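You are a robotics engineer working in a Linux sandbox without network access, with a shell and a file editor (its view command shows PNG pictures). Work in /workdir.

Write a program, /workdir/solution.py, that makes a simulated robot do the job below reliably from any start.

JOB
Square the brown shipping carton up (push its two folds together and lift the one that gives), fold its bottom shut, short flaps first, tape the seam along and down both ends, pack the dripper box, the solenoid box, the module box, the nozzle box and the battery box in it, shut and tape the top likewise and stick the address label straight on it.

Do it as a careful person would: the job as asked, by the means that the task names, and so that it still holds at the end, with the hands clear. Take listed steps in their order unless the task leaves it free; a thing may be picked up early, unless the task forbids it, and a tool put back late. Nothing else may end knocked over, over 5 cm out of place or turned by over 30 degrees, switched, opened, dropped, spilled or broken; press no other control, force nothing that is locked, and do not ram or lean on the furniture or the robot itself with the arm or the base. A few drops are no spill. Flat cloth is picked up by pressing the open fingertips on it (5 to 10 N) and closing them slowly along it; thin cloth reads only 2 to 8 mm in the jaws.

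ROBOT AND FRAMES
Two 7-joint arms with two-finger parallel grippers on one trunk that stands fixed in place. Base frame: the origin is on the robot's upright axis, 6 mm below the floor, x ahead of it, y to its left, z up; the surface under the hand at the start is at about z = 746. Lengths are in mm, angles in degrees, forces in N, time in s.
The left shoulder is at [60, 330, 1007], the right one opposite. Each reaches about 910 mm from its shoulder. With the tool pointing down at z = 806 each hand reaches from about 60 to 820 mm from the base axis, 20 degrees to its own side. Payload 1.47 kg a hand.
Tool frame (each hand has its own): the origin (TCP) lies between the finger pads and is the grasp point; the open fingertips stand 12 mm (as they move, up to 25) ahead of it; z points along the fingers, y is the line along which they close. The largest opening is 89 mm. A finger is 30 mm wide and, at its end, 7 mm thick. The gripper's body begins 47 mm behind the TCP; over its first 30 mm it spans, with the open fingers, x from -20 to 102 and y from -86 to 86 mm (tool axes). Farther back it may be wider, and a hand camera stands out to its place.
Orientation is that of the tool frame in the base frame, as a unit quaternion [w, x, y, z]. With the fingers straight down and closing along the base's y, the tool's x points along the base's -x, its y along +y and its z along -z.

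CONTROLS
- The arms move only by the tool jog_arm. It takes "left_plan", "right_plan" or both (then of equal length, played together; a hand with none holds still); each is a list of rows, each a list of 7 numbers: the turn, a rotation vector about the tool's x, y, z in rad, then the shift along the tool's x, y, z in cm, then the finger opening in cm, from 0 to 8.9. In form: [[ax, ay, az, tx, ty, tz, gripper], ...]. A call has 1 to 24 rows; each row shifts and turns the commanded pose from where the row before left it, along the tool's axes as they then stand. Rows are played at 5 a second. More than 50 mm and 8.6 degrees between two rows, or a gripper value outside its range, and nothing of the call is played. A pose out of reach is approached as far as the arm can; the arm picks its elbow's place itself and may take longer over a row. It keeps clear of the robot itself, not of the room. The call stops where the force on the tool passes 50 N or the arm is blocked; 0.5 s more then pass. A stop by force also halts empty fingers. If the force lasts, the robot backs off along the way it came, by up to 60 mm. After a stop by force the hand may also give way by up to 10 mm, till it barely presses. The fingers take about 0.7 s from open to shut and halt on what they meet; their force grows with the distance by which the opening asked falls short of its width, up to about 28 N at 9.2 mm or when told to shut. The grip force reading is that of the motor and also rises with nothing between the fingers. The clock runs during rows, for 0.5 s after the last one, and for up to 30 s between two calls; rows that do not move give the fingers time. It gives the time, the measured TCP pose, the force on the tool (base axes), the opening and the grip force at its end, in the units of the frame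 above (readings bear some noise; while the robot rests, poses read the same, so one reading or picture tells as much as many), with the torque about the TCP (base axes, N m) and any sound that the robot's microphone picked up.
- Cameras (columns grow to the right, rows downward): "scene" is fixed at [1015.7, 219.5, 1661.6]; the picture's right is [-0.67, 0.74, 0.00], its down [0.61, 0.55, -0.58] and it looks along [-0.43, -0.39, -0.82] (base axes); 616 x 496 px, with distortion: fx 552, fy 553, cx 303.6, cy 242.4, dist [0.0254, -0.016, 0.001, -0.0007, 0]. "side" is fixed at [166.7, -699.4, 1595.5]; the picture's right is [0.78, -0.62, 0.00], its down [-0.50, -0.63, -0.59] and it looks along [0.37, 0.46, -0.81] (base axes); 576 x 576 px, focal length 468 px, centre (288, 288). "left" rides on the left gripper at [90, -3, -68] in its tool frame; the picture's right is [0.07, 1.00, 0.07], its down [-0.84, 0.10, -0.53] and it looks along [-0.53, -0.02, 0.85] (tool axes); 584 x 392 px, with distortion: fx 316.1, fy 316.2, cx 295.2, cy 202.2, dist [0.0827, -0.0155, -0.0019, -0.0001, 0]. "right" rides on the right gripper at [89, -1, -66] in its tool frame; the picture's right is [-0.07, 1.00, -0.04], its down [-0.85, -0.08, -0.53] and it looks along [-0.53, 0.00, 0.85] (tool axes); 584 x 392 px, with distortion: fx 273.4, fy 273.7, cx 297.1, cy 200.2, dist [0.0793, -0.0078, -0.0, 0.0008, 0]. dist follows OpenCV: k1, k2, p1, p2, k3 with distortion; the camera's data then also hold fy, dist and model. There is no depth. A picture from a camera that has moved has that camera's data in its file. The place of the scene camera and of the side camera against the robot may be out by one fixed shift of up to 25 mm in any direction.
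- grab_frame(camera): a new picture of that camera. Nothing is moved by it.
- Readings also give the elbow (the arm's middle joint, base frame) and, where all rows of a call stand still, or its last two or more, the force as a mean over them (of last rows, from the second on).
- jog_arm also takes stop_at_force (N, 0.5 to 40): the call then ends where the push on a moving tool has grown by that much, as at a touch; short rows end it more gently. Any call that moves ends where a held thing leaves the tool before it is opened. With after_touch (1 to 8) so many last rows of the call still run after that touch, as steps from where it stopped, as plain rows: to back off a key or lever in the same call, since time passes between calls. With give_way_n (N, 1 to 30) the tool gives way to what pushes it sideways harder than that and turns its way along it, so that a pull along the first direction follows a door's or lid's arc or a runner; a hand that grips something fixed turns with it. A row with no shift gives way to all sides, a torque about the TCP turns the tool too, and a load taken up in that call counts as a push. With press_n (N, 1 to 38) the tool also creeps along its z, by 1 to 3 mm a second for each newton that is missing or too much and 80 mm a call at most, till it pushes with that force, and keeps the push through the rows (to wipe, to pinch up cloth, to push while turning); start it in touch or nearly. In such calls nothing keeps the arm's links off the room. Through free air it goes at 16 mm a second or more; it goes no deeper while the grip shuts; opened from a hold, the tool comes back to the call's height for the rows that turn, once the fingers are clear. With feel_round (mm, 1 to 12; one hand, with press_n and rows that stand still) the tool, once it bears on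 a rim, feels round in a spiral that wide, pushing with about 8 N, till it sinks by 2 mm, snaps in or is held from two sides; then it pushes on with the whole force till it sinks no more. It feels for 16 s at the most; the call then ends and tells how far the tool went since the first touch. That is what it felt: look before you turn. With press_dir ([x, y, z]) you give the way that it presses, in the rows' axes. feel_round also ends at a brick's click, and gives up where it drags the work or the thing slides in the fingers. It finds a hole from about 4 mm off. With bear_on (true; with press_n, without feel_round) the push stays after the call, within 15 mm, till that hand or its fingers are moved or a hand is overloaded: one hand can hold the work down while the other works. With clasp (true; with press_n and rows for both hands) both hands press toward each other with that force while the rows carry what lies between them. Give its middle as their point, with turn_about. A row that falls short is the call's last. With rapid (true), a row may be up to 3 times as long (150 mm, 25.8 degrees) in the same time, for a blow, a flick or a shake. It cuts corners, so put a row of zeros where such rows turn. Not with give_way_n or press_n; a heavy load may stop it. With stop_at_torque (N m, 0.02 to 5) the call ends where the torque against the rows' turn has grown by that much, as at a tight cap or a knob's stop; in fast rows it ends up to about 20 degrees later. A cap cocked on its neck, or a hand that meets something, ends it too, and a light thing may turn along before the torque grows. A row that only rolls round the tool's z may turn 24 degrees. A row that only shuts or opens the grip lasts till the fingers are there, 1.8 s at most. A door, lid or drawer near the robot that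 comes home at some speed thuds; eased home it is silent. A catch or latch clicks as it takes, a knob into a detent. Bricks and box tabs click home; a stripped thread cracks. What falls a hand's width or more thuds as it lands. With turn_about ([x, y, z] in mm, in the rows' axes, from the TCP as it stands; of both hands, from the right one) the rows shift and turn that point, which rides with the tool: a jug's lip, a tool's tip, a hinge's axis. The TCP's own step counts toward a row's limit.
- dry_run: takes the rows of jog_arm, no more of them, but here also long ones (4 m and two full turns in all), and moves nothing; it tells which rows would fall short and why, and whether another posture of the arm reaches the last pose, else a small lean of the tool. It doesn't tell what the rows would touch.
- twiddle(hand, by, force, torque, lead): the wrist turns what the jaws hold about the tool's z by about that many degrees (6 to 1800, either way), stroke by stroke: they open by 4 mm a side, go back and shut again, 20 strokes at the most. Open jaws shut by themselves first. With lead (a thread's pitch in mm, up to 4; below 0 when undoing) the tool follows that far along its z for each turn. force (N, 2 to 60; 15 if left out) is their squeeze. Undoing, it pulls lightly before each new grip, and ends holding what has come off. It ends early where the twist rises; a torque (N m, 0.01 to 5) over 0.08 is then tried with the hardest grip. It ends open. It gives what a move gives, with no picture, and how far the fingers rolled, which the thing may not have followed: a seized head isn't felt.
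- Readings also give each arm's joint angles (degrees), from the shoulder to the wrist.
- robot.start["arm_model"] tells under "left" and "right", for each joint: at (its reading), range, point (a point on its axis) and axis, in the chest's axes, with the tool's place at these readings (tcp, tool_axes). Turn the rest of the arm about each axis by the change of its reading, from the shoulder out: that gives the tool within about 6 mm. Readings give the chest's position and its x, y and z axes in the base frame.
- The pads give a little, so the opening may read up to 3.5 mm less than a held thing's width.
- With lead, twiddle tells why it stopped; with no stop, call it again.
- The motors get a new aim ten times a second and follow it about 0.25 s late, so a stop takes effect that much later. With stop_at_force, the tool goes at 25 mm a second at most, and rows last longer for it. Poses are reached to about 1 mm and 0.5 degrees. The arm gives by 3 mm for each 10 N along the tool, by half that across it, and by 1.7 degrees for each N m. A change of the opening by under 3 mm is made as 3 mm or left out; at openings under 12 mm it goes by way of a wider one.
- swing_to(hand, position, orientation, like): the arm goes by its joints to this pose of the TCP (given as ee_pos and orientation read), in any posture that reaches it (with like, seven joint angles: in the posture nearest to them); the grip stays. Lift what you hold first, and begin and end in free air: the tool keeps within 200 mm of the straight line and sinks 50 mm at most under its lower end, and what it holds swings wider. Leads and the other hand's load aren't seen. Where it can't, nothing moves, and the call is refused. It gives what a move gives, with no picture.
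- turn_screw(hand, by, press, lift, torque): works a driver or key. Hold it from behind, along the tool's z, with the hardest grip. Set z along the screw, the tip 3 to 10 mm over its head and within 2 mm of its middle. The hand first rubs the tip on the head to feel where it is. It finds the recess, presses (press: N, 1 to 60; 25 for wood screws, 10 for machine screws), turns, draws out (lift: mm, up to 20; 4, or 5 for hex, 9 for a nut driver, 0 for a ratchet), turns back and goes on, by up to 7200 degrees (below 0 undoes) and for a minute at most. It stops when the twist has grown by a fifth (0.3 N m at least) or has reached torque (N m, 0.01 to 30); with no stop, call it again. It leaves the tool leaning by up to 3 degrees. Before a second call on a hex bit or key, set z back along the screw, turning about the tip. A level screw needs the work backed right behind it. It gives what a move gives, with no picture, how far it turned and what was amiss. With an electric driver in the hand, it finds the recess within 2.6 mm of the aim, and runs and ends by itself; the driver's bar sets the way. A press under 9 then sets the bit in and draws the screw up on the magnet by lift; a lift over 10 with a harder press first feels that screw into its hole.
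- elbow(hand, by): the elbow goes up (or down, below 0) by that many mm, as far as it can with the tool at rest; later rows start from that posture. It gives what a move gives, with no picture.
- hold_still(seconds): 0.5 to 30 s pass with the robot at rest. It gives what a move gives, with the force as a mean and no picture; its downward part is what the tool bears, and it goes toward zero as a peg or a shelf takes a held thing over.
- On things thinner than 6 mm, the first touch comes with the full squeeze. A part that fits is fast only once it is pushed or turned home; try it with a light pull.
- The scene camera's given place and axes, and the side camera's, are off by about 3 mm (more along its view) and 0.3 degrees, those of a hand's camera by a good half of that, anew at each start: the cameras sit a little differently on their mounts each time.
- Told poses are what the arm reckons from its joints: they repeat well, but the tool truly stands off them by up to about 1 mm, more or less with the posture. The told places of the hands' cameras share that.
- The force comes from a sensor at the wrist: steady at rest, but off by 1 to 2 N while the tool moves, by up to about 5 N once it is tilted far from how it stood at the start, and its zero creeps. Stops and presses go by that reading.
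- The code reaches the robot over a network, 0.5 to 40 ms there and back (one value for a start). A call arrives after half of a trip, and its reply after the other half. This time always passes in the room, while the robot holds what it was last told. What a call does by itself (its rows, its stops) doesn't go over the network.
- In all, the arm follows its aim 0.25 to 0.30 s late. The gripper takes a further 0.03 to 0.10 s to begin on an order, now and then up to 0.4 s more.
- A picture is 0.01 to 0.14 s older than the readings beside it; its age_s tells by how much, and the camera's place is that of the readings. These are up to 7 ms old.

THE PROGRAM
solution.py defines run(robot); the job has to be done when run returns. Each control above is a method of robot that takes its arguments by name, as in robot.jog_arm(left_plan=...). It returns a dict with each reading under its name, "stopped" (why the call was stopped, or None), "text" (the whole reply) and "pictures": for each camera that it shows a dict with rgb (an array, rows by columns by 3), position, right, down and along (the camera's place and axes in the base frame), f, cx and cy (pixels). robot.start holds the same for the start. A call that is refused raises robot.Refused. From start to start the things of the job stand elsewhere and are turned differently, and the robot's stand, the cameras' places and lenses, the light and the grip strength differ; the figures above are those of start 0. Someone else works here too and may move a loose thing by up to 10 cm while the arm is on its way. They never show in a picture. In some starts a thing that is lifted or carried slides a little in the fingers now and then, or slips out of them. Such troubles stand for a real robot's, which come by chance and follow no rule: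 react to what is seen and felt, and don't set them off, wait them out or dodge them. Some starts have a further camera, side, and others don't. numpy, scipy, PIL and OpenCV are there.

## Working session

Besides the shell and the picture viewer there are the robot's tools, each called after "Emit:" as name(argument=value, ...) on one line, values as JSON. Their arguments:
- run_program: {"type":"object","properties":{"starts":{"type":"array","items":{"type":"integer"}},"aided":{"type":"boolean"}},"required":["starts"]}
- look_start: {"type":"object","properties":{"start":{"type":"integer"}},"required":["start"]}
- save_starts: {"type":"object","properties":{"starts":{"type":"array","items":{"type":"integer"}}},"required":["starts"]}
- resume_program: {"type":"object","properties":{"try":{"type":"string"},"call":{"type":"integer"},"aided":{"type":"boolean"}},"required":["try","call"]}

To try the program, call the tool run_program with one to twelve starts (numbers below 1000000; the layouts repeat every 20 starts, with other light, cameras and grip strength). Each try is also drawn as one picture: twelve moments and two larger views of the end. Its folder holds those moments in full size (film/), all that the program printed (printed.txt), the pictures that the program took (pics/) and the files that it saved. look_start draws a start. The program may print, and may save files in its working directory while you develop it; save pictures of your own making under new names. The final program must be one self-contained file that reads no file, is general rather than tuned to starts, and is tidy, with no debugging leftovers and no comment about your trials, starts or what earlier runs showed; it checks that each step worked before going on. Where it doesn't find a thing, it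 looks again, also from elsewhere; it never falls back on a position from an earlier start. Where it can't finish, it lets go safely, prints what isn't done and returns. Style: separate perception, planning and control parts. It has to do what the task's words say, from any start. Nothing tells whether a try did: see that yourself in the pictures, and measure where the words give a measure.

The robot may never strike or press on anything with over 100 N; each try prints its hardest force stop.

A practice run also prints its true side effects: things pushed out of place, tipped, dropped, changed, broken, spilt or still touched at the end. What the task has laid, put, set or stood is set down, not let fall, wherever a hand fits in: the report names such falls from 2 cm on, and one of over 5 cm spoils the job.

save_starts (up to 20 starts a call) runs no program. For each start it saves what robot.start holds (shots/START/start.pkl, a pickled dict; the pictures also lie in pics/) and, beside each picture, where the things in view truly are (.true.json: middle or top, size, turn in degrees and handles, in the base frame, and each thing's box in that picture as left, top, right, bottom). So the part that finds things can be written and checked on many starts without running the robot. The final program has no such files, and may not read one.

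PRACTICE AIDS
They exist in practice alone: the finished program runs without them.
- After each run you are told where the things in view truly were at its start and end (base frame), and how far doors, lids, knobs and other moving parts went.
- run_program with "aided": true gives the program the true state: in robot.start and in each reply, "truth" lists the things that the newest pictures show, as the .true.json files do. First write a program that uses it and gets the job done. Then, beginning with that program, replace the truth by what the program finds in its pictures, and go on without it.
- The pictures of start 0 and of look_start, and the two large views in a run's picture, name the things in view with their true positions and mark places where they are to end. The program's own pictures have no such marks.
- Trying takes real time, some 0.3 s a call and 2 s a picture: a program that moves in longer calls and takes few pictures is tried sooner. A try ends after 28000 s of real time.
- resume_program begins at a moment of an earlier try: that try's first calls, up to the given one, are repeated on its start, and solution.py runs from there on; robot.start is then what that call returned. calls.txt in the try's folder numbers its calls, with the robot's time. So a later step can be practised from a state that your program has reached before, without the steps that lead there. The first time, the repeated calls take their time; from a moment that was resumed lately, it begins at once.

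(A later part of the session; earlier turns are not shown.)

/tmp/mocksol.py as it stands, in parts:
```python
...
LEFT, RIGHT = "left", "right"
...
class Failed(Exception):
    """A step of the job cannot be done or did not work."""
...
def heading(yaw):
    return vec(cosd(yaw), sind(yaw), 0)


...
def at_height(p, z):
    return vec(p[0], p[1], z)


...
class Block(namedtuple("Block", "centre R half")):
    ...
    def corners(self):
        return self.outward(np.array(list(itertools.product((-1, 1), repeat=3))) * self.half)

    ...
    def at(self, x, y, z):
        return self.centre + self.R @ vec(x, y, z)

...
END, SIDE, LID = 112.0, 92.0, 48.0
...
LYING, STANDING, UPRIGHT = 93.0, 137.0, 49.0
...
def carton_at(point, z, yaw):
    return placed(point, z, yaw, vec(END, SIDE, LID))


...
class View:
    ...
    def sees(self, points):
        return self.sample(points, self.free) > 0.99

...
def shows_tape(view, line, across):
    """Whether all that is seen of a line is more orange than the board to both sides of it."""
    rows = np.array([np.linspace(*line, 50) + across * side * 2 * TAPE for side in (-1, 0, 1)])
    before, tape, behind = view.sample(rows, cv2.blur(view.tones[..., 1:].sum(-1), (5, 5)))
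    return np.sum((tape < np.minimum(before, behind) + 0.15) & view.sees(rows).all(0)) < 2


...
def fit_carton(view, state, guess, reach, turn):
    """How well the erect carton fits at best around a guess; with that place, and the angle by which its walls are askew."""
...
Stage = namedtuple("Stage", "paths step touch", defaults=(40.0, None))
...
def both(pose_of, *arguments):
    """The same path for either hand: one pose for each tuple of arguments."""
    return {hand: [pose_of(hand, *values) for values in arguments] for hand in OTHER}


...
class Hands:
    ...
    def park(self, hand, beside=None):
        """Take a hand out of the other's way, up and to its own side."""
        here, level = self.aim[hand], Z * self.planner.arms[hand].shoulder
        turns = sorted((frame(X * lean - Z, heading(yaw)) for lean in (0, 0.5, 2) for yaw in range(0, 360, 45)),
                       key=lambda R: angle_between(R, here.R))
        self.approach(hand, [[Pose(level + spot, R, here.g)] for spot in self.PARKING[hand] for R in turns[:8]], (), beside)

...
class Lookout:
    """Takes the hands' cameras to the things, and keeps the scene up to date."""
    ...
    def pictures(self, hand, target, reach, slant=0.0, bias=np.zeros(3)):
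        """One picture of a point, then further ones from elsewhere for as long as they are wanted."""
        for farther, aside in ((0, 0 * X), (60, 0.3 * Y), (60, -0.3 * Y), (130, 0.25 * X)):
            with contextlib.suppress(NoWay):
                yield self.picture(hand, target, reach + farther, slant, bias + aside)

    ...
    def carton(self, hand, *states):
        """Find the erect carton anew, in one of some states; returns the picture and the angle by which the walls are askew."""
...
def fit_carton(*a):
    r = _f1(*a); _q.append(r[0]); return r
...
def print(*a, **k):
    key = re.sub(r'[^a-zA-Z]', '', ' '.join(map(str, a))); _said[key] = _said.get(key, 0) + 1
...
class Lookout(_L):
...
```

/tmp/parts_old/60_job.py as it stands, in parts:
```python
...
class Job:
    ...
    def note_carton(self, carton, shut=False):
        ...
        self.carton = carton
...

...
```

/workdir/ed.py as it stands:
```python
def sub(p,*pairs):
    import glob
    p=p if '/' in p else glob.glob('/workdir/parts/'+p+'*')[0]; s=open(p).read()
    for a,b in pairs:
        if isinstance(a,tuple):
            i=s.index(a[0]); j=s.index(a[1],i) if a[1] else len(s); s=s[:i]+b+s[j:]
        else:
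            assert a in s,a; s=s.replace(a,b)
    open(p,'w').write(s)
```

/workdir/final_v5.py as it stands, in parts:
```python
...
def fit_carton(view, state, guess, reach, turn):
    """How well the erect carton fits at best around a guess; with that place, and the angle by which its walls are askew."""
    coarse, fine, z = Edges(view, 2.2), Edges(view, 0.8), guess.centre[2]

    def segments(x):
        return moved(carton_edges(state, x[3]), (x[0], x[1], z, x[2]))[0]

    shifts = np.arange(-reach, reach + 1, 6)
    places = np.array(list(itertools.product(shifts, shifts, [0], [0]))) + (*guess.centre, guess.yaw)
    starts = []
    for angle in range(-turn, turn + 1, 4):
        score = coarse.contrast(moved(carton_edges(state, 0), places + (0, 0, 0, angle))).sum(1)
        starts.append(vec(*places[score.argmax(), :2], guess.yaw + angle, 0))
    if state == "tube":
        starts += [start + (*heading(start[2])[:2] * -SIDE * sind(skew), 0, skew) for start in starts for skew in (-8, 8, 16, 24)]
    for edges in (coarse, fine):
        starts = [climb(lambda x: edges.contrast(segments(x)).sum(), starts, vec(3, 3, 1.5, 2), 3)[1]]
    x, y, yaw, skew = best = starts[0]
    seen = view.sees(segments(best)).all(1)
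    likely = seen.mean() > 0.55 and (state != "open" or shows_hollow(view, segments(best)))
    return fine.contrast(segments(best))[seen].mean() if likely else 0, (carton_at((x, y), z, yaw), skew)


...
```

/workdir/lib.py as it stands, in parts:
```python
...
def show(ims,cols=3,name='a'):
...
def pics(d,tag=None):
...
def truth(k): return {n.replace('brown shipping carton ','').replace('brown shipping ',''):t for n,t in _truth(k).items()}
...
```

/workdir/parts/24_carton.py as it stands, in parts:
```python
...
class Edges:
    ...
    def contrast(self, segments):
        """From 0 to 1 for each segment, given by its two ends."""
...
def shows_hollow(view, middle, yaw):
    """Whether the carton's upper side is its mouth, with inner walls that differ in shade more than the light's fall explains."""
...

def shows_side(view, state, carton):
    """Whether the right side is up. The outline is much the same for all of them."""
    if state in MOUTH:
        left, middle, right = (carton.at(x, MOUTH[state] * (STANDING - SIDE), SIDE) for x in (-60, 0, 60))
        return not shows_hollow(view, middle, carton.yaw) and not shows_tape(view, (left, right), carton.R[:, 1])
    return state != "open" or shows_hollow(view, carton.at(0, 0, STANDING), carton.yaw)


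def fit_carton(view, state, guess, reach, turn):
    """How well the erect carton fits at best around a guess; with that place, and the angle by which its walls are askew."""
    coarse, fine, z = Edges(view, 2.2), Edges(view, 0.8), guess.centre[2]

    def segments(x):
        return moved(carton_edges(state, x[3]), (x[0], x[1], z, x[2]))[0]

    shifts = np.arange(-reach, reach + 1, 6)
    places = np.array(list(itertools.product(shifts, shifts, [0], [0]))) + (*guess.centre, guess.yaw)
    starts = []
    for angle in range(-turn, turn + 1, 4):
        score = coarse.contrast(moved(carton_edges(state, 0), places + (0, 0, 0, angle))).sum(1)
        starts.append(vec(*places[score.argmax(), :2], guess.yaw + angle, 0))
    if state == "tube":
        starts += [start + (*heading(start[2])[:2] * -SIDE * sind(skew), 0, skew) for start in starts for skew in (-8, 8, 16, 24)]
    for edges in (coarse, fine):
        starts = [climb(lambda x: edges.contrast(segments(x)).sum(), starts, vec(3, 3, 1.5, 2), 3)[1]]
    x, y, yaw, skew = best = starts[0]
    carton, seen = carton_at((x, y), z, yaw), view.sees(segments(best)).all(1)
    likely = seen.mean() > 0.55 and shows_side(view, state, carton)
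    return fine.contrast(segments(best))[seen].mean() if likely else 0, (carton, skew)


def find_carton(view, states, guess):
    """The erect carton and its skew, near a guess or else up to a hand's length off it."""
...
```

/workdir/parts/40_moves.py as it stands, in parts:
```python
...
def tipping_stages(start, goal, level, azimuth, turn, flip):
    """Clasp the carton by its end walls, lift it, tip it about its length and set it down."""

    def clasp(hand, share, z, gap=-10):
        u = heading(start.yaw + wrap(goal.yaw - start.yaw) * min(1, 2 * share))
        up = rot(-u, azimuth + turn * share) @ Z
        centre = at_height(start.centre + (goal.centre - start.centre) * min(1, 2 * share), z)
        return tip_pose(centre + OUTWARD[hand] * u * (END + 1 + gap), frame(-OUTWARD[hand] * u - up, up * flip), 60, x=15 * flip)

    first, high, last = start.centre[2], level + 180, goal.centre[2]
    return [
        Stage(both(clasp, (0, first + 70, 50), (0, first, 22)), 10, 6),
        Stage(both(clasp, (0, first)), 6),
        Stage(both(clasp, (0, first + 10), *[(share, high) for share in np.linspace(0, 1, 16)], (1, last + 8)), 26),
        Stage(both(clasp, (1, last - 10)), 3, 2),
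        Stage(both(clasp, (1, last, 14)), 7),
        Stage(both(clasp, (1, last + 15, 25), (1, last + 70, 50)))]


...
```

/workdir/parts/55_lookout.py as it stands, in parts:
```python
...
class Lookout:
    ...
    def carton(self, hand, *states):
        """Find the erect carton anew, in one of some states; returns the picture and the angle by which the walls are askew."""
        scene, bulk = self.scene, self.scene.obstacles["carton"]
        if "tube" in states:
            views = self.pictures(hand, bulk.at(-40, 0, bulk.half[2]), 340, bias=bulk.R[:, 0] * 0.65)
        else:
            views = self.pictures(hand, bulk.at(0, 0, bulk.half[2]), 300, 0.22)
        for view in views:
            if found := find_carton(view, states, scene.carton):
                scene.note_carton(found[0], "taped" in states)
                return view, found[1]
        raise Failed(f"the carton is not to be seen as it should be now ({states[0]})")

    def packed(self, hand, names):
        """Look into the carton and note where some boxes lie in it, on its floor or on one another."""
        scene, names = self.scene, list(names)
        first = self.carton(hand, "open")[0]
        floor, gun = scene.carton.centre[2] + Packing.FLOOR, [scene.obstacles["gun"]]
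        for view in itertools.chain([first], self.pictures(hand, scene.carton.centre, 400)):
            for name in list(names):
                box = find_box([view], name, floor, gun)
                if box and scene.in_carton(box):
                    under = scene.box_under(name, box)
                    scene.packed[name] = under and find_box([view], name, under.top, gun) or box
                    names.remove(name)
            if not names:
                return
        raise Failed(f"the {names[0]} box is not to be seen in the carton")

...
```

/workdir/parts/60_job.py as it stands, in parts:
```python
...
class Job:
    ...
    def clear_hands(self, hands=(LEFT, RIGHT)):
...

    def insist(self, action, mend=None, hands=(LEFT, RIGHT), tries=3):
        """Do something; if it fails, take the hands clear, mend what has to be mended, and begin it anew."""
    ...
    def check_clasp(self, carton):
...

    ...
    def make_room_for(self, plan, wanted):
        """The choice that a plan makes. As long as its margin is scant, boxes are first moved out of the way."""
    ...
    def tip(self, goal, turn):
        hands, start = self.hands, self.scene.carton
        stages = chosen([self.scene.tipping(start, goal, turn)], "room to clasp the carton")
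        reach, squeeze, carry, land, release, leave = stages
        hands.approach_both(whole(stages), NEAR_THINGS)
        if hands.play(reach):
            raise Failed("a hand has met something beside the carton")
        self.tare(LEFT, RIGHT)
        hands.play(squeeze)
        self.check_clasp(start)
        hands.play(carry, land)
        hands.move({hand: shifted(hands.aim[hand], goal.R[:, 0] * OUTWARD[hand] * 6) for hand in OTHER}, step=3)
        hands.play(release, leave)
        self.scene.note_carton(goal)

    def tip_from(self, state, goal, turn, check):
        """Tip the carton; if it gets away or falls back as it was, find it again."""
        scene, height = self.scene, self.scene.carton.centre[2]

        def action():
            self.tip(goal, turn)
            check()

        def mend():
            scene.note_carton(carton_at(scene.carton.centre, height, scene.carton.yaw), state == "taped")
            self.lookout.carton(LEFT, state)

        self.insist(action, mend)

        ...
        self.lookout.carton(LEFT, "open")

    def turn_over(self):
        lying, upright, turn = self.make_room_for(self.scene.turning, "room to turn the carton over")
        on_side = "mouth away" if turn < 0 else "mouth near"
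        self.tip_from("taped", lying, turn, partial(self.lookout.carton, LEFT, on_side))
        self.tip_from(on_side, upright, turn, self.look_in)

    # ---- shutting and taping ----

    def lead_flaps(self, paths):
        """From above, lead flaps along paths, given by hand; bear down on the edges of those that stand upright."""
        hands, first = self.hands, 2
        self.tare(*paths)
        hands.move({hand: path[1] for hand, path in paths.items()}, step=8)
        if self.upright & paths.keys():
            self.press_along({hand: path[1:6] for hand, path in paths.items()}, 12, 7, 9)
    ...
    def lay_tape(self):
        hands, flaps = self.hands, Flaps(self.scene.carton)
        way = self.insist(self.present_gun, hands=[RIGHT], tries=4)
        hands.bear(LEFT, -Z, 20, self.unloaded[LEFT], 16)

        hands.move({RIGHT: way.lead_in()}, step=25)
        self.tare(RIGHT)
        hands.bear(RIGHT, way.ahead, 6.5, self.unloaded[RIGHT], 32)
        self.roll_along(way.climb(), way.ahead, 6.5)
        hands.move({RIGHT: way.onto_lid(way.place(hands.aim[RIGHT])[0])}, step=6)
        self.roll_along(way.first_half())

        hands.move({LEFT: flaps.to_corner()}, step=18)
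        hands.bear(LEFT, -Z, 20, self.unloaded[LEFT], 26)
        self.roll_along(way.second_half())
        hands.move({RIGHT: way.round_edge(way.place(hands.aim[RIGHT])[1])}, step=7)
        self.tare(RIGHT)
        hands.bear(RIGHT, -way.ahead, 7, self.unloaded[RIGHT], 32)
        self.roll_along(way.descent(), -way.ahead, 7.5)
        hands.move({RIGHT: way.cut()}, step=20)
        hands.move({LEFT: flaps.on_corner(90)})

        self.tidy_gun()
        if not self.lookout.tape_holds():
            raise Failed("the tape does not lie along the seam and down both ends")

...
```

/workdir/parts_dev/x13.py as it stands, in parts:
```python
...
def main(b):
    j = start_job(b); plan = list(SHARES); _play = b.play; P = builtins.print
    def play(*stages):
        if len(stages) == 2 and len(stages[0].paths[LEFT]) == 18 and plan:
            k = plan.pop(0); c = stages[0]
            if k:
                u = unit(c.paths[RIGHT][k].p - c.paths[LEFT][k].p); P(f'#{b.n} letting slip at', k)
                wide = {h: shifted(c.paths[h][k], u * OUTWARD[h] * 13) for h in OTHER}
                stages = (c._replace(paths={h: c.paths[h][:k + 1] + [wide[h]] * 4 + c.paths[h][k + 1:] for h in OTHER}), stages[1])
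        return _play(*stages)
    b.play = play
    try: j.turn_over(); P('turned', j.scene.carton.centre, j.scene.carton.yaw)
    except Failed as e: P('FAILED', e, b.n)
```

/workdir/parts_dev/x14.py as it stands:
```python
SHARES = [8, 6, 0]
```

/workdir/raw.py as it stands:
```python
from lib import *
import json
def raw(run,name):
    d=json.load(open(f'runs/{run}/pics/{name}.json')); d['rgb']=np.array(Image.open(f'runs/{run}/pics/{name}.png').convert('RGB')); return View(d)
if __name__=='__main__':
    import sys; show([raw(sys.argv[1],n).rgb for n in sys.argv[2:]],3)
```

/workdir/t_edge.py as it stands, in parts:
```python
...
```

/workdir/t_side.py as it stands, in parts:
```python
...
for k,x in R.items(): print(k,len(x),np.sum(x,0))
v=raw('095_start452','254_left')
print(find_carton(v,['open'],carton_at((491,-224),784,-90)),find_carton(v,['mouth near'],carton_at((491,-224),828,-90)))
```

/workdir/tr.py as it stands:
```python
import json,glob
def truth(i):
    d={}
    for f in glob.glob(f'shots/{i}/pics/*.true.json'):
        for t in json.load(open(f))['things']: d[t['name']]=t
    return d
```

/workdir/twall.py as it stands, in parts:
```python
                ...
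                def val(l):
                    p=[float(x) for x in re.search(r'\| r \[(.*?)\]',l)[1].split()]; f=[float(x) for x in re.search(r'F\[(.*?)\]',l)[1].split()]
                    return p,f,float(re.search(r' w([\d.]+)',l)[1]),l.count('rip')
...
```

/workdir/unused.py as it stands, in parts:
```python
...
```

Emit:
resume_program(try="096_start452", call=188, aided=true)

```text
start 452: the program ran to its end; ended at 450 s after 58 calls; force stops 0; side effects: none; picture: runs/101_start452/film.png
truly, at the start (base frame, mm): brown shipping carton middle [445.0, -199.0, 737.0], turned -81.0 degrees; dripper box middle [500.0, 181.0, 755.0], turned 100.0 degrees; brown shipping carton inside top [405.0, -205.0, 828.0], turned -81.0 degrees; solenoid box middle [315.0, 210.0, 757.0], turned -20.0 degrees; module box middle [606.0, 209.0, 752.0], turned 7.0 degrees; nozzle box middle [377.0, -42.0, 750.0], turned 116.0 degrees; battery box middle [399.0, 105.0, 746.0], turned -27.0 degrees; address label middle [610.0, 92.0, 810.0], turned -88.0 degrees; brown shipping carton back wall middle [472.0, -377.0, 747.0], turned to 178.0 degrees (shut 90.0, open 0.0); brown shipping carton back top flap middle [562.0, -363.0, 747.0], turned to 0.0 degrees (shut 90.0, open 0.0); brown shipping carton left wall middle [442.0, -179.0, 744.0], turned to 2.0 degrees (shut 90.0, open 0.0); brown shipping carton right wall middle [475.0, -397.0, 740.0], turned to 2.0 degrees (shut 90.0, open 0.0); brown shipping carton back bottom flap middle [381.0, -391.0, 747.0], turned to 0.0 degrees (shut 90.0, open 0.0); brown shipping carton right top flap middle [561.0, -384.0, 740.0], turned to -0.0 degrees (shut 90.0, open 0.0); brown shipping carton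 left top flap middle [528.0, -166.0, 744.0], turned to 0.0 degrees (shut 90.0, open 0.0); brown shipping carton front top flap middle [535.0, -185.0, 737.0], turned to 0.0 degrees (shut 90.0, open 0.0)
truly, at the end (base frame, mm): brown shipping carton middle [484.0, -202.0, 782.0], turned -70.0 degrees; dripper box middle [500.0, 181.0, 755.0], turned 100.0 degrees; brown shipping carton inside top [398.0, -234.0, 743.0], turned -70.0 degrees; solenoid box middle [315.0, 210.0, 757.0], turned -20.0 degrees; module box middle [606.0, 209.0, 752.0], turned 7.0 degrees; nozzle box middle [377.0, -42.0, 750.0], turned 116.0 degrees; battery box middle [399.0, 105.0, 746.0], turned -27.0 degrees; address label middle [610.0, 92.0, 810.0], turned -88.0 degrees; brown shipping carton right top flap middle [436.0, -338.0, 870.0], turned to 1.3 degrees (shut 90.0, open 0.0); brown shipping carton right wall middle [436.0, -339.0, 782.0], turned to 89.9 degrees (shut 90.0, open 0.0); brown shipping carton front top flap middle [483.0, -203.0, 874.0], turned to 1.4 degrees (shut 90.0, open 0.0); brown shipping carton right bottom flap middle [421.0, -296.0, 740.0], turned to 89.9 degrees (shut 90.0, open 0.0); brown shipping carton back top flap middle [312.0, -266.0, 874.0], turned to 0.1 degrees (shut 90.0, open 0.0); brown shipping carton front bottom flap middle [441.0, -218.0, 737.0], turned to 90.2 degrees (shut 90.0, open 0.0); red tape gun middle [491.0, -607.0, 764.0], turned -34.0 degrees; brown shipping carton back wall middle [312.0, -266.0, 782.0], turned to 90.1 degrees (shut 90.0, open 0.0)
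truly, parts that move: brown shipping carton back wall turns from 90 (shut) to 0 (open) degrees: 178 at the start, 45 to 178 on the way, 90.1 at the end; brown shipping carton back top flap turns from 90 (shut) to 0 (open) degrees: 0 at the start, -0.2 to 1.9 on the way, 0.1 at the end; brown shipping carton left wall turns from 90 (shut) to 0 (open) degrees: 2 at the start, 2 to 135 on the way, 89.9 at the end; brown shipping carton right wall turns from 90 (shut) to 0 (open) degrees: 2 at the start, 2 to 135 on the way, 89.9 at the end; brown shipping carton back bottom flap turns from 90 (shut) to 0 (open) degrees: 0 at the start, -1 to 90.3 on the way, 90.2 at the end; brown shipping carton right top flap turns from 90 (shut) to 0 (open) degrees: -0 at the start, -0 to 8.3 on the way, 1.3 at the end; brown shipping carton left top flap turns from 90 (shut) to 0 (open) degrees: 0 at the start, 0 to 17.3 on the way, 5.2 at the end; brown shipping carton front top flap turns from 90 (shut) to 0 (open) degrees: 0 at the start, -0.4 to 1.4 on the way, 1.4 at the end
#196 letting slip at 8
#197 {'stopped': 'stopped in row 13 (left hand): the held thing left the tool; the commanded pose is now the measured one'}
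  fit mouth near [0.47, 0.0] None None
  fit mouth near [0.53, 0.0] None None
trying again: the carton is not to be seen as it should be now (mouth near)
  fit taped [0.36, 0.65] [-55.4  79.2] [-13.8   1.4]
trying again: the hands have no hold of the carton
  fit taped [0.58, 0.65] [ -2.4 123.5] [-2.   0.3]
#231 letting slip at 6
FAILED the carton is not to be seen as it should be now (mouth near) 246
#246 end, real 120s cpu 19s
```

```bash
cd /workdir; cp final_v6.py solution.py; ./tr 101_452 195 206; python3 - <<'E'
from lib import *
from raw import raw
vs=pics('101_start452'); print([v.file[-14:-4] for v in vs])
for v in vs[:1]+vs[5:7]+vs[-1:]: print({k:(t['centre'],t.get('yaw'),t.get('tilt')) for k,t in v.truth.items() if k in('left wall','right wall','inside')})
ims=[v.rgb for v in vs[:8]]+[raw('100_start487','386_right').rgb]
show([cv2.resize(i,None,fx=.8,fy=.8) for i in ims],3)
E
```

```text
#195 t348 tip.play | l [466.7 -40.3 874.2] F[ 1. -1.3 -0.1] w59.8 | r [ 521.7 -355.7 874.7] F[-2.4 -1.2 -0.2] w59.8 
#196 t350 tip.play | l [473.3 -61. 873.2] F[-1.5 11.8 1. ] w61.2 | r [ 518.1 -333.7 876.4] F[ 0.2 -13.1 -0.3] w60.5 
#197 t353 tip.play | l [430.4 -73.2 918.9] F[ 0.2 -1.6 -0.8] w59.8 | r [ 502.6 -345.7 919.3] F[-1.9 0.1 -0.2] w59.8 {'stopped': 'stopped in row 13 (left hand): the held t
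#198 t356 tip.play | l [435.2 -83.7 838.5] F[ 0. -1. -0.2] w59.8 | r [ 501.9 -333.9 839. ] F[-1.5 1. 0. ] w59.8 
#199 t358 tip.play | l [435.4 -84.5 820.3] F[-0.4 -1.4 -0.5] w59.8 | r [ 501.3 -333.2 820.6] F[-2.1 1.2 0. ] w59.8 
#200 t359 tip.move | l [433.4 -79.2 820.7] F[-0.3 -1.4 -0.3] w59.8 | r [ 503.3 -338.8 820.8] F[-1.9 1.2 -0.2] w59.8 
#201 t360 tip.play | l [428.6 -62.1 830.6] F[ 0. -1.2 -0.3] w59.8 | r [ 508. -356.7 831.2] F[-1.9 0.9 -0.1] w59.8 
#202 t361 tip.play | l [418.5 -26.4 900. ] F[-0.2 -1.4 -0.5] w59.8 | r [ 517. -391.5 900.2] F[-2.2 1.4 -0.2] w59.8 
#203 t366 picture._approach | l [ 407.8 -192.4 1122.9] F[ 0. -0.1 -0.1] w88.9 
#204 pic left
#205 t372 picture._approach | l [ 430.1 -186.7 1186.1] F[-0.2 -1. -0.3] w88.9 
#206 pic left
['p0204_left', 'p0206_left', 'p0208_left', 'p0210_left', 'p0214_left', 'p0227_left', 'p0240_left', 'p0242_left', 'p0244_left', 'p0246_left']Traceback (most recent call last):
  File "<stdin>", line 4, in <module>
KeyError: 'centre'
```

View /workdir/v/a.png

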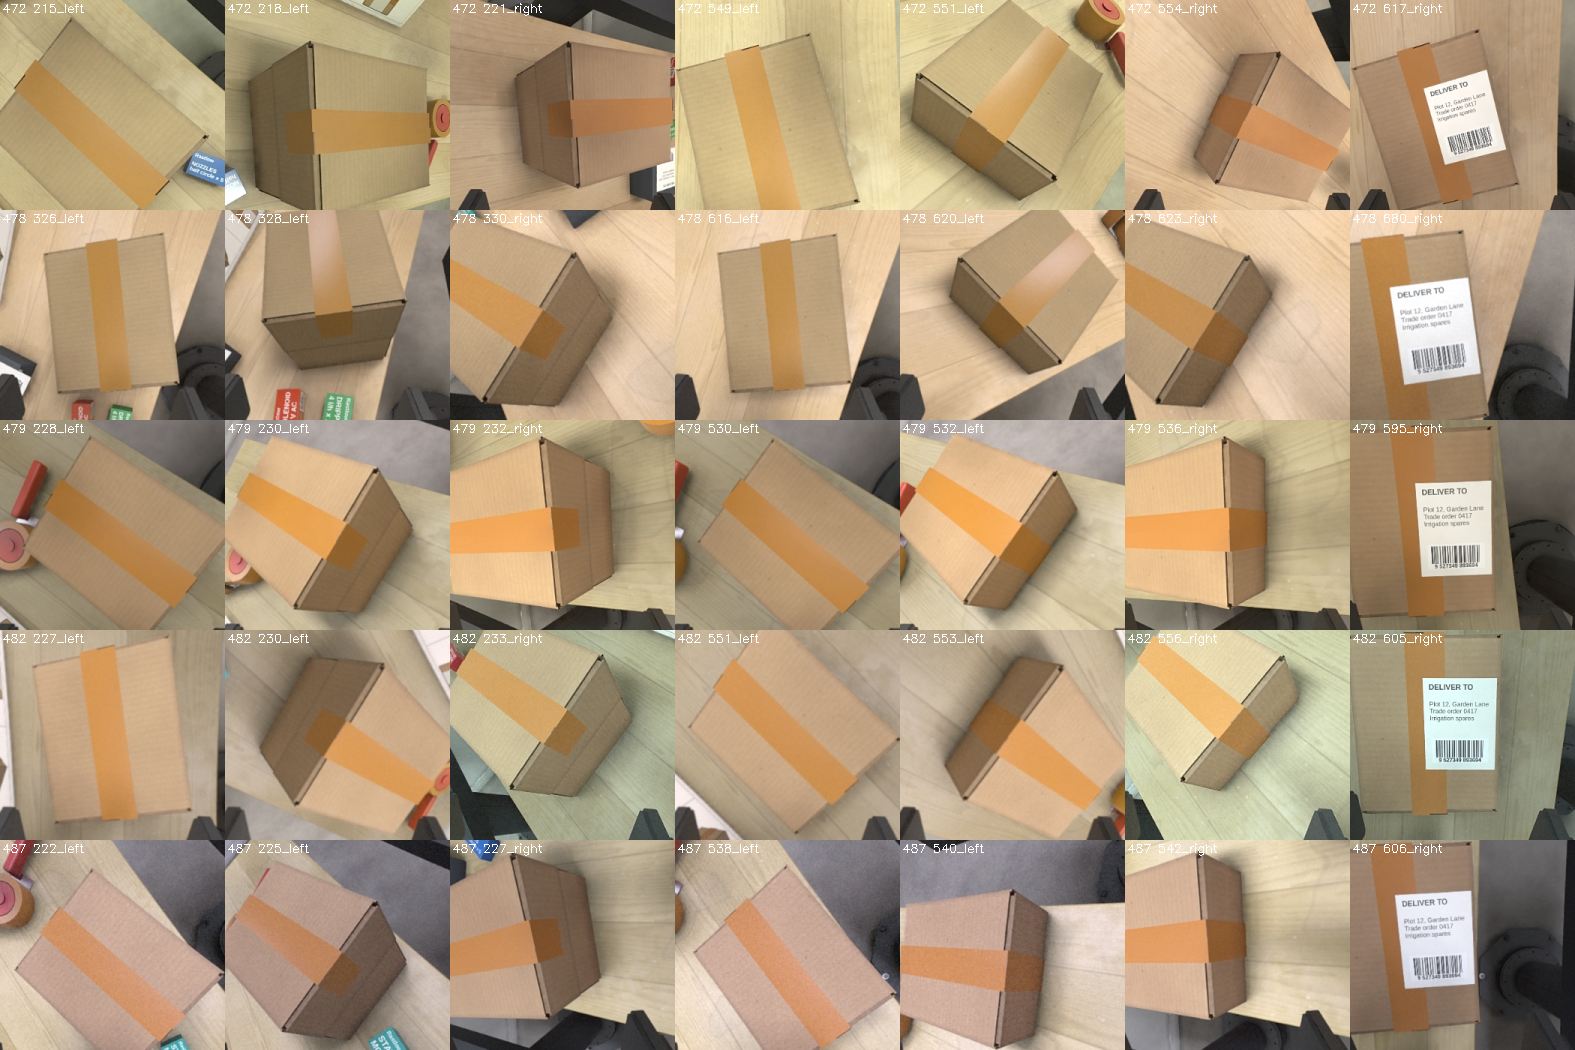

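```bash
cd /workdir && python3 - <<'E'
from lib import *
from raw import raw
vs=pics('101_start452')
for v in vs[:1]+vs[4:7]: print({k:t['centre'] for k,t in v.truth.items() if k in('left wall','right wall','carton')})
ims=[v.rgb for v in vs[:2]+vs[4:7]]+[raw('100_start487','386_right').rgb]
show([cv2.resize(i,None,fx=.8,fy=.8) for i in ims],3)
E
```

```text
{'carton': [735.0, -138.0, 782.0], 'right wall': [642.0, -249.0, 782.0]}
{'carton': [735.0, -138.0, 782.0], 'right wall': [642.0, -249.0, 782.0]}
{'carton': [738.0, -134.0, 782.0], 'right wall': [645.0, -245.0, 782.0]}
{'carton': [484.0, -202.0, 782.0], 'right wall': [436.0, -339.0, 782.0]}
```

View /workdir/v/a.png

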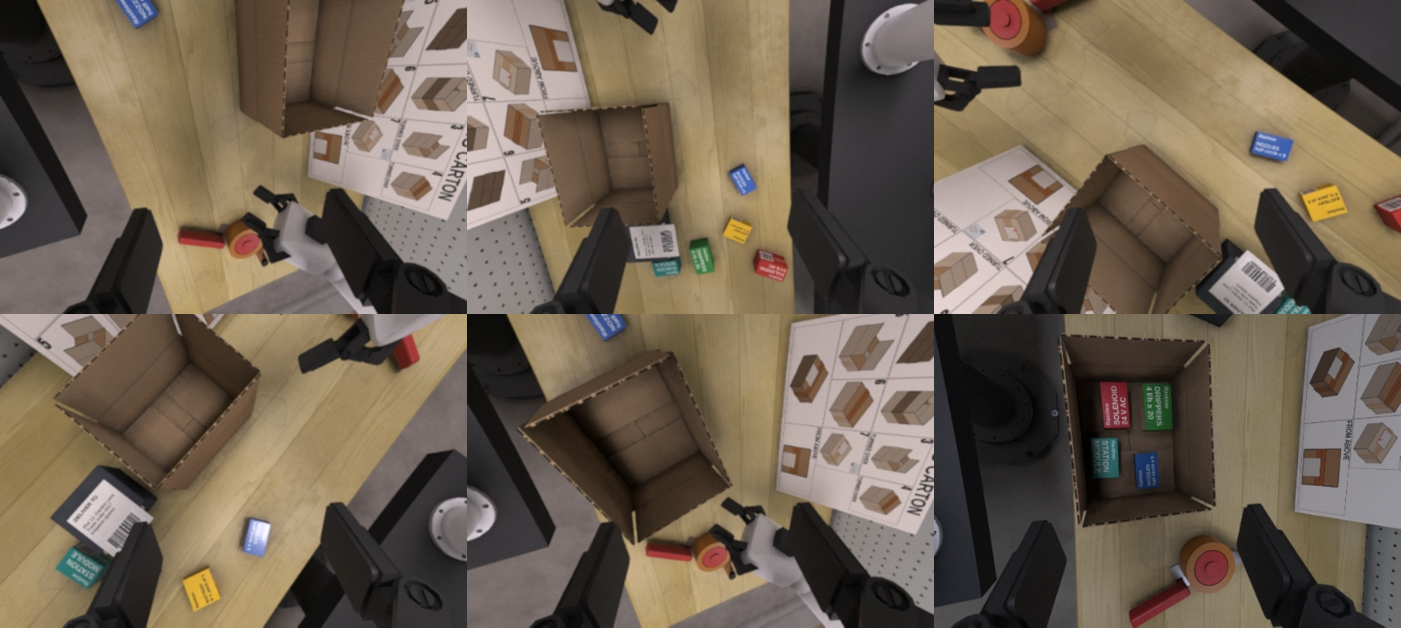

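```bash
cd /workdir && python3 - <<'E'
import glob,re,numpy as np
o=[]
for f in sorted(glob.glob('runs/0[789]*/trace.txt')):
    L=open(f).readlines()
    for i,l in enumerate(L):
        if 'tip.move' in l:
            F=[[float(x) for x in m.split()] for m in re.findall(r'F\[(.*?)\]',L[i-2])]
            if len(F)==2: o.append((min(F[0][1],-F[1][1]),f[5:17],L[i-2][:5]))
print(len(o),sorted(o)[:9],np.median([x[0] for x in o]))
from ed import sub
s=open('parts/60_job.py').read()
old=s[s.index('    def tip_from'):s.index('    # ---- shutting and taping')]
sub('60',(old,'''    def tip_through(self, places, turn, look):
        """Tip the carton through some states, each given with its place. If it gets away, go on from where it has tumbled to."""
        states = list(places)
        ahead, goal = states[1:], places[states[-1]]

        def action():
            while ahead:
                self.tip(places[ahead[0]], turn)
                look(ahead.pop(0))

        def mend():
            ahead[:] = states[states.index(self.lookout.tumbled(places)) + 1:]

        self.insist(action, mend, tries=4)
        if max(map(norm, self.scene.carton.corners() - goal.corners())) > 50:
            with contextlib.suppress(Failed):
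                self.tip(goal, 0)
            self.clear_hands()
            look(states[-1])

    def stand_up(self):
        place = self.make_room_for(self.scene.standing_place, "place to work on the carton")
        self.tip_through({"tube": self.scene.carton, "open": place}, 90, partial(self.lookout.carton, RIGHT))

    def turn_over(self):
        def look(state):
            if state == "open":
                self.hands.park(RIGHT)
            self.lookout.carton(LEFT, state)

        lying, upright, turn = self.make_room_for(self.scene.turning, "room to turn the carton over")
        on_side = "mouth away" if turn < 0 else "mouth near"
        self.tip_through({"bottom up": self.scene.carton, on_side: lying, "open": upright}, turn, look)

'''),
('reach, squeeze, carry, land, release, leave = stages','reach, squeeze, carry, lower, land, release, leave = stages'),
('''        hands.play(carry, land)
''','''        hands.play(carry)
        self.check_clasp(goal)
        hands.play(lower, land)
'''))
sub('40',('''np.linspace(0, 1, 16)], (1, last + 8)), 26),
''','''np.linspace(0, 1, 16)]), 26),
        Stage(both(clasp, (1, last + 8)), 26),
'''))
sub('24',('''    return state != "open" or shows_hollow''','''    if state == "bottom up":
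        return shows_tape(view, (carton.at(-60, 0, LID), carton.at(60, 0, LID)), carton.R[:, 1])
    return state != "open" or shows_hollow'''))
sub('55',('''scene.note_carton(found[0], "taped" in states)''','''scene.note_carton(found[0], states[-1] in ("taped", "bottom up"))'''),
('''    def packed(self, hand, names):''','''    def tumbled(self, places):
        """Search widely for a carton that has got away. `places` tell its height in each state; returns the state it is in."""
        scene, last = self.scene, self.scene.carton
        for view in self.pictures(LEFT, at_height(last.centre, scene.level + 2 * SIDE), 400, 0.22):
            fits = {state: fit_carton(view, state, carton_at(last.centre, place.centre[2], last.yaw), 228, 32)
                    for state, place in places.items()}
            for state in sorted((state for state in fits if fits[state][0] > 0.5), key=lambda state: -fits[state][0]):
                scene.note_carton(fits[state][1][0], state == "bottom up")
                with contextlib.suppress(Failed):
                    self.carton(LEFT, state)
                    return state
        raise Failed("the carton is not to be seen")

    def packed(self, hand, names):'''))
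E
cat > t_wide.py <<'E'
from t_edge import *
from raw import raw
import time
np.set_printoptions(precision=2)
def wide(v,c,level,H):
    o=[]
    for s,h in H.items():
        q,(b,_)=fit_carton(v,s,carton_at(c.centre,level+h,c.yaw),228,32); o.append(f'{s[:7]} {q:.2f}'+(f' ({b.centre[0]:.0f},{b.centre[1]:.0f})' if q>.5 else ''))
    return ' | '.join(o)
H={'bottom up':STANDING,'mouth near':LYING,'open':UPRIGHT}; H2={'tube':LYING,'open':STANDING}
t=time.time()
for v in pics('101_start452')[:7:2]: print(v.file[-13:-9],wide(v,carton_at((468,-210),0,-76),735,H))
print('452',wide(raw('095_start452','254_left'),carton_at((491,-224),0,-90),735,H), time.time()-t)
for d in ('096_start452','096_start453','088_start407'):
    st=dict(states('runs/'+d))
    for v in pics(d,'carton'):
        n=int(v.file.split('/p')[-1][:4]); tag=v.tag[v.tag.index('carton')-1]
        if n in st and tag in('open_up','action','tape_holds'): sc=st[n][7][1]; print(tag,sc['carton'].centre[:2].round(),wide(v,sc['carton'],sc['level'],H if tag=='tape_holds' else H2))
E
/usr/bin/time -f %MkB python3 t_wide.py || python3 t_wide.py
```

```text
76 [(10.9, '079_start72/', '#266 '), (11.6, '079_start82/', '#180 '), (12.0, '080_start74/', '#183 '), (12.2, '079_start72/', '#237 '), (13.3, '079_start72/', '#205 '), (13.4, '081_start98/', '#227 '), (13.6, '096_start452', '#54 t'), (13.7, '079_start82/', '#194 '), (13.9, '076_start111', '#197 ')] 15.5
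0204 bottom  0.00 | mouth n 0.00 | open 0.53 (684,-190)
0208 bottom  0.00 | mouth n 0.00 | open 0.77 (644,-134)
0214 bottom  0.00 | mouth n 0.00 | open 0.66 (595,-133)
0240 bottom  0.00 | mouth n 0.00 | open 0.74 (397,-230)
452 bottom  0.00 | mouth n 0.80 (438,-227) | open 0.00 51.73913311958313
open_up [ 478. -354.] tube 0.77 (478,-354) | open 0.00
action [ 501. -194.] tube 0.67 (524,-113) | open 0.80 (501,-194)
tape_holds [ 498. -197.] bottom  0.81 (498,-197) | mouth n 0.00 | open 0.00
open_up [ 557. -155.] tube 0.79 (557,-155) | open 0.00
action [ 487. -165.] tube 0.67 (476,-94) | open 0.78 (487,-165)
tape_holds [ 489. -172.] bottom  0.73 (489,-173) | mouth n 0.00 | open 0.00
open_up [ 451. -246.] tube 0.80 (451,-245) | open 0.57 (455,-173)
action [ 483. -168.] tube 0.65 (501,-89) | open 0.78 (483,-168)
tape_holds [ 481. -166.] bottom  0.80 (481,-166) | mouth n 0.00 | open 0.00bash: /usr/bin/time: No such file or directory
```

```bash
cd /workdir && python3 - <<'E'
from ed import sub
s=open('parts/24_carton.py').read()
old=s[s.index('def shows_side'):s.index('def fit_carton')]
sub('24',(old,'''def shows_side(view, state, segments, yaw):
    """Whether the highest of some edges ring the side that is up in a state. The outline is much the same for all sides."""
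    middle, along = segments[segments[..., 2].min(1) > segments[..., 2].max() - 1].mean((0, 1)), 60 * heading(yaw)
    hollow, tape = shows_hollow(view, middle, yaw), shows_tape(view, (middle - along, middle + along), heading(yaw + 90))
    return {"open": hollow, "bottom up": tape, "shut": True, "taped": True}.get(state, not (hollow or tape))


'''),
('''    carton, seen = carton_at((x, y), z, yaw), view.sees(segments(best)).all(1)
    likely = seen.mean() > 0.55 and shows_side(view, state, carton)
    return fine.contrast(segments(best))[seen].mean() if likely else 0, (carton, skew)
''','''    seen = view.sees(segments(best)).all(1)
    likely = seen.mean() > 0.55 and shows_side(view, state, segments(best), yaw)
    return fine.contrast(segments(best))[seen].mean() if likely else 0, (carton_at((x, y), z, yaw), skew)
'''))
E
python3 unused.py; cat > t_side.py <<'E'
"""carton fits of recorded runs with the present code: count of pictures in which it is not found"""
from t_edge import *
R={}; ST={'open_up':'tube','action':'open','look_in':'open','packed':'open','tape_holds':'bottom up'}
for d in sorted(sum((glob.glob('runs/'+g) for g in sys.argv[1:]),[])):
    st=dict(states(d))
    for v in pics(d[5:],'carton'):
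        n=int(v.file.split('/p')[-1][:4]); tag=v.tag[v.tag.index('carton')-1]
        if n in st and tag in ST: R.setdefault(tag,[]).append(None if find_carton(v,[ST[tag]],st[n][7][1]['carton']) else d[5:].replace('start','')+f'#{n}')
for k,x in R.items(): print(k,len(x),[y for y in x if y])
E
python3 t_side.py '07[68]*' '08[018]*' '096*'
sed -i 's/len(stages) == 2 and len(stages\[0\].paths\[LEFT\]) == 18/len(stages[0].paths.get(LEFT, ())) == 17/; s/for h in OTHER}), stages\[1\])/for h in OTHER}),)/' parts_dev/x13.py
sed -i "s/try: j.turn_over();/try: (j.turn_over if 'tape the bottom' in j.done else j.stand_up)();/" parts_dev/x13.py
cat >> parts_dev/x13.py <<'E'
_tb = Lookout.tumbled
def _tumbled(s, places):
    r = _tb(s, places); builtins.print(f'#{s.hands.n} tumbled', r, s.scene.carton.centre, round(s.scene.carton.yaw)); return r
Lookout.tumbled = _tumbled
E
echo "SHARES = [8]" > parts_dev/x14.py; ./b "x13 x14" 096_start452 188
```

```text
once: []
2611 lines; longest [136, 136, 139, 139, 145]
blank: []
open_up 20 []
action 20 []
tape_holds 37 ['078_93#176']
look_in 19 []
packed 77 []
```

Emit:
resume_program(try="096_start452", call=188, aided=true)

```text
start 452: the program ran to its end; ended at 381 s after 22 calls; force stops 0; side effects: none; picture: runs/102_start452/film.png
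truly, at the start (base frame, mm): brown shipping carton middle [445.0, -199.0, 737.0], turned -81.0 degrees; dripper box middle [500.0, 181.0, 755.0], turned 100.0 degrees; brown shipping carton inside top [405.0, -205.0, 828.0], turned -81.0 degrees; solenoid box middle [315.0, 210.0, 757.0], turned -20.0 degrees; module box middle [606.0, 209.0, 752.0], turned 7.0 degrees; nozzle box middle [377.0, -42.0, 750.0], turned 116.0 degrees; battery box middle [399.0, 105.0, 746.0], turned -27.0 degrees; address label middle [610.0, 92.0, 810.0], turned -88.0 degrees; brown shipping carton back wall middle [472.0, -377.0, 747.0], turned to 178.0 degrees (shut 90.0, open 0.0); brown shipping carton back top flap middle [562.0, -363.0, 747.0], turned to 0.0 degrees (shut 90.0, open 0.0); brown shipping carton left wall middle [442.0, -179.0, 744.0], turned to 2.0 degrees (shut 90.0, open 0.0); brown shipping carton right wall middle [475.0, -397.0, 740.0], turned to 2.0 degrees (shut 90.0, open 0.0); brown shipping carton back bottom flap middle [381.0, -391.0, 747.0], turned to 0.0 degrees (shut 90.0, open 0.0); brown shipping carton right top flap middle [561.0, -384.0, 740.0], turned to -0.0 degrees (shut 90.0, open 0.0); brown shipping carton left top flap middle [528.0, -166.0, 744.0], turned to 0.0 degrees (shut 90.0, open 0.0); brown shipping carton front top flap middle [535.0, -185.0, 737.0], turned to 0.0 degrees (shut 90.0, open 0.0)
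truly, at the end (base frame, mm): brown shipping carton middle [734.0, -138.0, 782.0], turned -90.0 degrees; dripper box middle [500.0, 181.0, 755.0], turned 100.0 degrees; brown shipping carton inside top [643.0, -138.0, 743.0], turned -90.0 degrees; solenoid box middle [315.0, 210.0, 757.0], turned -20.0 degrees; module box middle [606.0, 209.0, 752.0], turned 7.0 degrees; nozzle box middle [377.0, -42.0, 750.0], turned 116.0 degrees; battery box middle [399.0, 105.0, 746.0], turned -27.0 degrees; address label middle [610.0, 92.0, 810.0], turned -88.0 degrees; brown shipping carton back top flap middle [551.0, -138.0, 874.0], turned to 0.7 degrees (shut 90.0, open 0.0); brown shipping carton left top flap middle [642.0, -26.0, 870.0], turned to -0.0 degrees (shut 90.0, open 0.0); brown shipping carton right top flap middle [642.0, -250.0, 870.0], turned to -0.0 degrees (shut 90.0, open 0.0); brown shipping carton front top flap middle [734.0, -138.0, 874.0], turned to -0.2 degrees (shut 90.0, open 0.0); brown shipping carton back wall middle [551.0, -138.0, 782.0], turned to 90.1 degrees (shut 90.0, open 0.0); brown shipping carton left wall middle [642.0, -26.0, 782.0], turned to 89.9 degrees (shut 90.0, open 0.0); brown shipping carton right wall middle [642.0, -250.0, 782.0], turned to 89.9 degrees (shut 90.0, open 0.0); brown shipping carton back bottom flap middle [596.0, -138.0, 737.0], turned to 90.2 degrees (shut 90.0, open 0.0)
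truly, parts that move: brown shipping carton back wall turns from 90 (shut) to 0 (open) degrees: 178 at the start, 90.1 to 178 on the way, 90.1 at the end; brown shipping carton back top flap turns from 90 (shut) to 0 (open) degrees: 0 at the start, 0 to 0.7 on the way, 0.7 at the end; brown shipping carton left wall turns from 90 (shut) to 0 (open) degrees: 2 at the start, 2 to 89.9 on the way, 89.9 at the end; brown shipping carton right wall turns from 90 (shut) to 0 (open) degrees: 2 at the start, 2 to 89.9 on the way, 89.9 at the end; brown shipping carton back bottom flap turns from 90 (shut) to 0 (open) degrees: 0 at the start, 0 to 90.3 on the way, 90.2 at the end; brown shipping carton right top flap turns from 90 (shut) to 0 (open) degrees: -0 at the start, -0 to -0 on the way, -0 at the end; brown shipping carton left top flap turns from 90 (shut) to 0 (open) degrees: 0 at the start, 0 to 0 on the way, -0 at the end; brown shipping carton front top flap turns from 90 (shut) to 0 (open) degrees: 0 at the start, -0.5 to 0 on the way, -0.2 at the end
#196 letting slip at 8
#197 {'stopped': 'stopped in row 14 (left hand): the held thing left the tool; the commanded pose is now the measured one'}
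trying again: the hands have no hold of the carton
  fit open [0.8] [ 2.3 36.4] [1.1 0.9]
#204 tumbled open [ 644.5 -136.7  783.3] -89
  chose room to clasp  0 
turned [ 644.1 -137.2  783.3] -89.99597797690595
#210 end, real 60s cpu 18s
```

```bash
cd /workdir; echo "SHARES = [4, 14, 4]" > parts_dev/x14.py; ./b "x13 x14" 096_start452 188
```

```text
(no output)
```

Emit:
resume_program(try="096_start452", call=188, aided=true)

```text
start 452: the program ran to its end; ended at 496 s after 82 calls; force stops 1, the hardest at 60 N; side effects: none; picture: runs/103_start452/film.png
truly, at the start (base frame, mm): brown shipping carton middle [445.0, -199.0, 737.0], turned -81.0 degrees; dripper box middle [500.0, 181.0, 755.0], turned 100.0 degrees; brown shipping carton inside top [405.0, -205.0, 828.0], turned -81.0 degrees; solenoid box middle [315.0, 210.0, 757.0], turned -20.0 degrees; module box middle [606.0, 209.0, 752.0], turned 7.0 degrees; nozzle box middle [377.0, -42.0, 750.0], turned 116.0 degrees; battery box middle [399.0, 105.0, 746.0], turned -27.0 degrees; address label middle [610.0, 92.0, 810.0], turned -88.0 degrees; brown shipping carton back wall middle [472.0, -377.0, 747.0], turned to 178.0 degrees (shut 90.0, open 0.0); brown shipping carton back top flap middle [562.0, -363.0, 747.0], turned to 0.0 degrees (shut 90.0, open 0.0); brown shipping carton left wall middle [442.0, -179.0, 744.0], turned to 2.0 degrees (shut 90.0, open 0.0); brown shipping carton right wall middle [475.0, -397.0, 740.0], turned to 2.0 degrees (shut 90.0, open 0.0); brown shipping carton back bottom flap middle [381.0, -391.0, 747.0], turned to 0.0 degrees (shut 90.0, open 0.0); brown shipping carton right top flap middle [561.0, -384.0, 740.0],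 turned to -0.0 degrees (shut 90.0, open 0.0); brown shipping carton left top flap middle [528.0, -166.0, 744.0], turned to 0.0 degrees (shut 90.0, open 0.0); brown shipping carton front top flap middle [535.0, -185.0, 737.0], turned to 0.0 degrees (shut 90.0, open 0.0)
truly, at the end (base frame, mm): brown shipping carton middle [445.0, -185.0, 935.0], turned -63.0 degrees; dripper box middle [500.0, 181.0, 755.0], turned 100.0 degrees; solenoid box middle [315.0, 210.0, 757.0], turned -20.0 degrees; module box middle [606.0, 209.0, 752.0], turned 7.0 degrees; nozzle box middle [377.0, -42.0, 750.0], turned 116.0 degrees; battery box middle [399.0, 105.0, 746.0], turned -27.0 degrees; address label middle [610.0, 92.0, 810.0], turned -88.0 degrees; brown shipping carton front top flap middle [364.0, -227.0, 933.0], turned to 1.5 degrees (shut 90.0, open 0.0); brown shipping carton front bottom flap middle [483.0, -158.0, 890.0], turned to 90.1 degrees (shut 90.0, open 0.0); brown shipping carton right top flap middle [412.0, -311.0, 827.0], turned to 1.3 degrees (shut 90.0, open 0.0); brown shipping carton right bottom flap middle [507.0, -212.0, 834.0], turned to 89.9 degrees (shut 90.0, open 0.0); brown shipping carton right wall middle [490.0, -272.0, 827.0], turned to 89.9 degrees (shut 90.0, open 0.0); brown shipping carton left bottom flap middle [447.0, -96.0, 854.0], turned to 89.9 degrees (shut 90.0, open 0.0); brown shipping carton back bottom flap middle [477.0, -146.0, 798.0], turned to 90.1 degrees (shut 90.0, open 0.0); leaflet middle [841.0, -271.0, 868.0], turned -88.0 degrees; red tape gun middle [491.0, -607.0, 764.0], turned -34.0 degrees
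truly, parts that move: brown shipping carton back wall turns from 90 (shut) to 0 (open) degrees: 178 at the start, 90.1 to 178 on the way, 90.1 at the end; brown shipping carton back top flap turns from 90 (shut) to 0 (open) degrees: 0 at the start, -0.2 to 1 on the way, 0.9 at the end; brown shipping carton left wall turns from 90 (shut) to 0 (open) degrees: 2 at the start, 2 to 89.9 on the way, 89.9 at the end; brown shipping carton right wall turns from 90 (shut) to 0 (open) degrees: 2 at the start, 2 to 89.9 on the way, 89.9 at the end; brown shipping carton back bottom flap turns from 90 (shut) to 0 (open) degrees: 0 at the start, 0 to 90.3 on the way, 90.1 at the end; brown shipping carton right top flap turns from 90 (shut) to 0 (open) degrees: -0 at the start, -0 to 2.9 on the way, 1.3 at the end; brown shipping carton left top flap turns from 90 (shut) to 0 (open) degrees: 0 at the start, 0 to 2.7 on the way, 1.3 at the end; brown shipping carton front top flap turns from 90 (shut) to 0 (open) degrees: 0 at the start, 0 to 1.5 on the way, 1.5 at the end
#196 letting slip at 4
#197 {'stopped': 'stopped in row 9 (left hand): the held thing left the tool; the commanded pose is now the measured one'}
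#199 {'stopped': 'stopped in row 4 (left hand): the held thing left the tool; the commanded pose is now the measured one'}
  fit mouth near [0.65, 0.0] [ -1.7 -26.9] [-1.7  0.2]
#224 letting slip at 14
#225 {'stopped': 'stopped in row 20 (left hand): the held thing left the tool; the commanded pose is now the measured one', 'heard': 'thud'}
#227 {'stopped': 'stopped in row 3 (right hand): the force on the tool passed its limit at 60 N (the readings are from after the stop); the commanded pose is now the measured one'}
trying again: stopped in row 3 (right hand): the force on the tool passed its limit at 60 N (the readings are from after the stop); the commanded pose is now the measured one
#234 tumbled mouth near [ 501.1 -167.2  827.3] -76
#250 letting slip at 4
trying again: the hands have no hold of the carton
  fit open [0.43, 0.55] None None
  fit open [0.64, 0.64] [15.6 27.1] [-3.9 -6.8]
#262 tumbled open [ 744.3 -181.6  783.3] -92
  chose room to clasp  0 
  fit open [0.45, 0.62] [12.8 71.3] [4.2 2.2]
turned [ 815.  -197.3  783.3] -88.1116392808052
#270 end, real 177s cpu 42s
```

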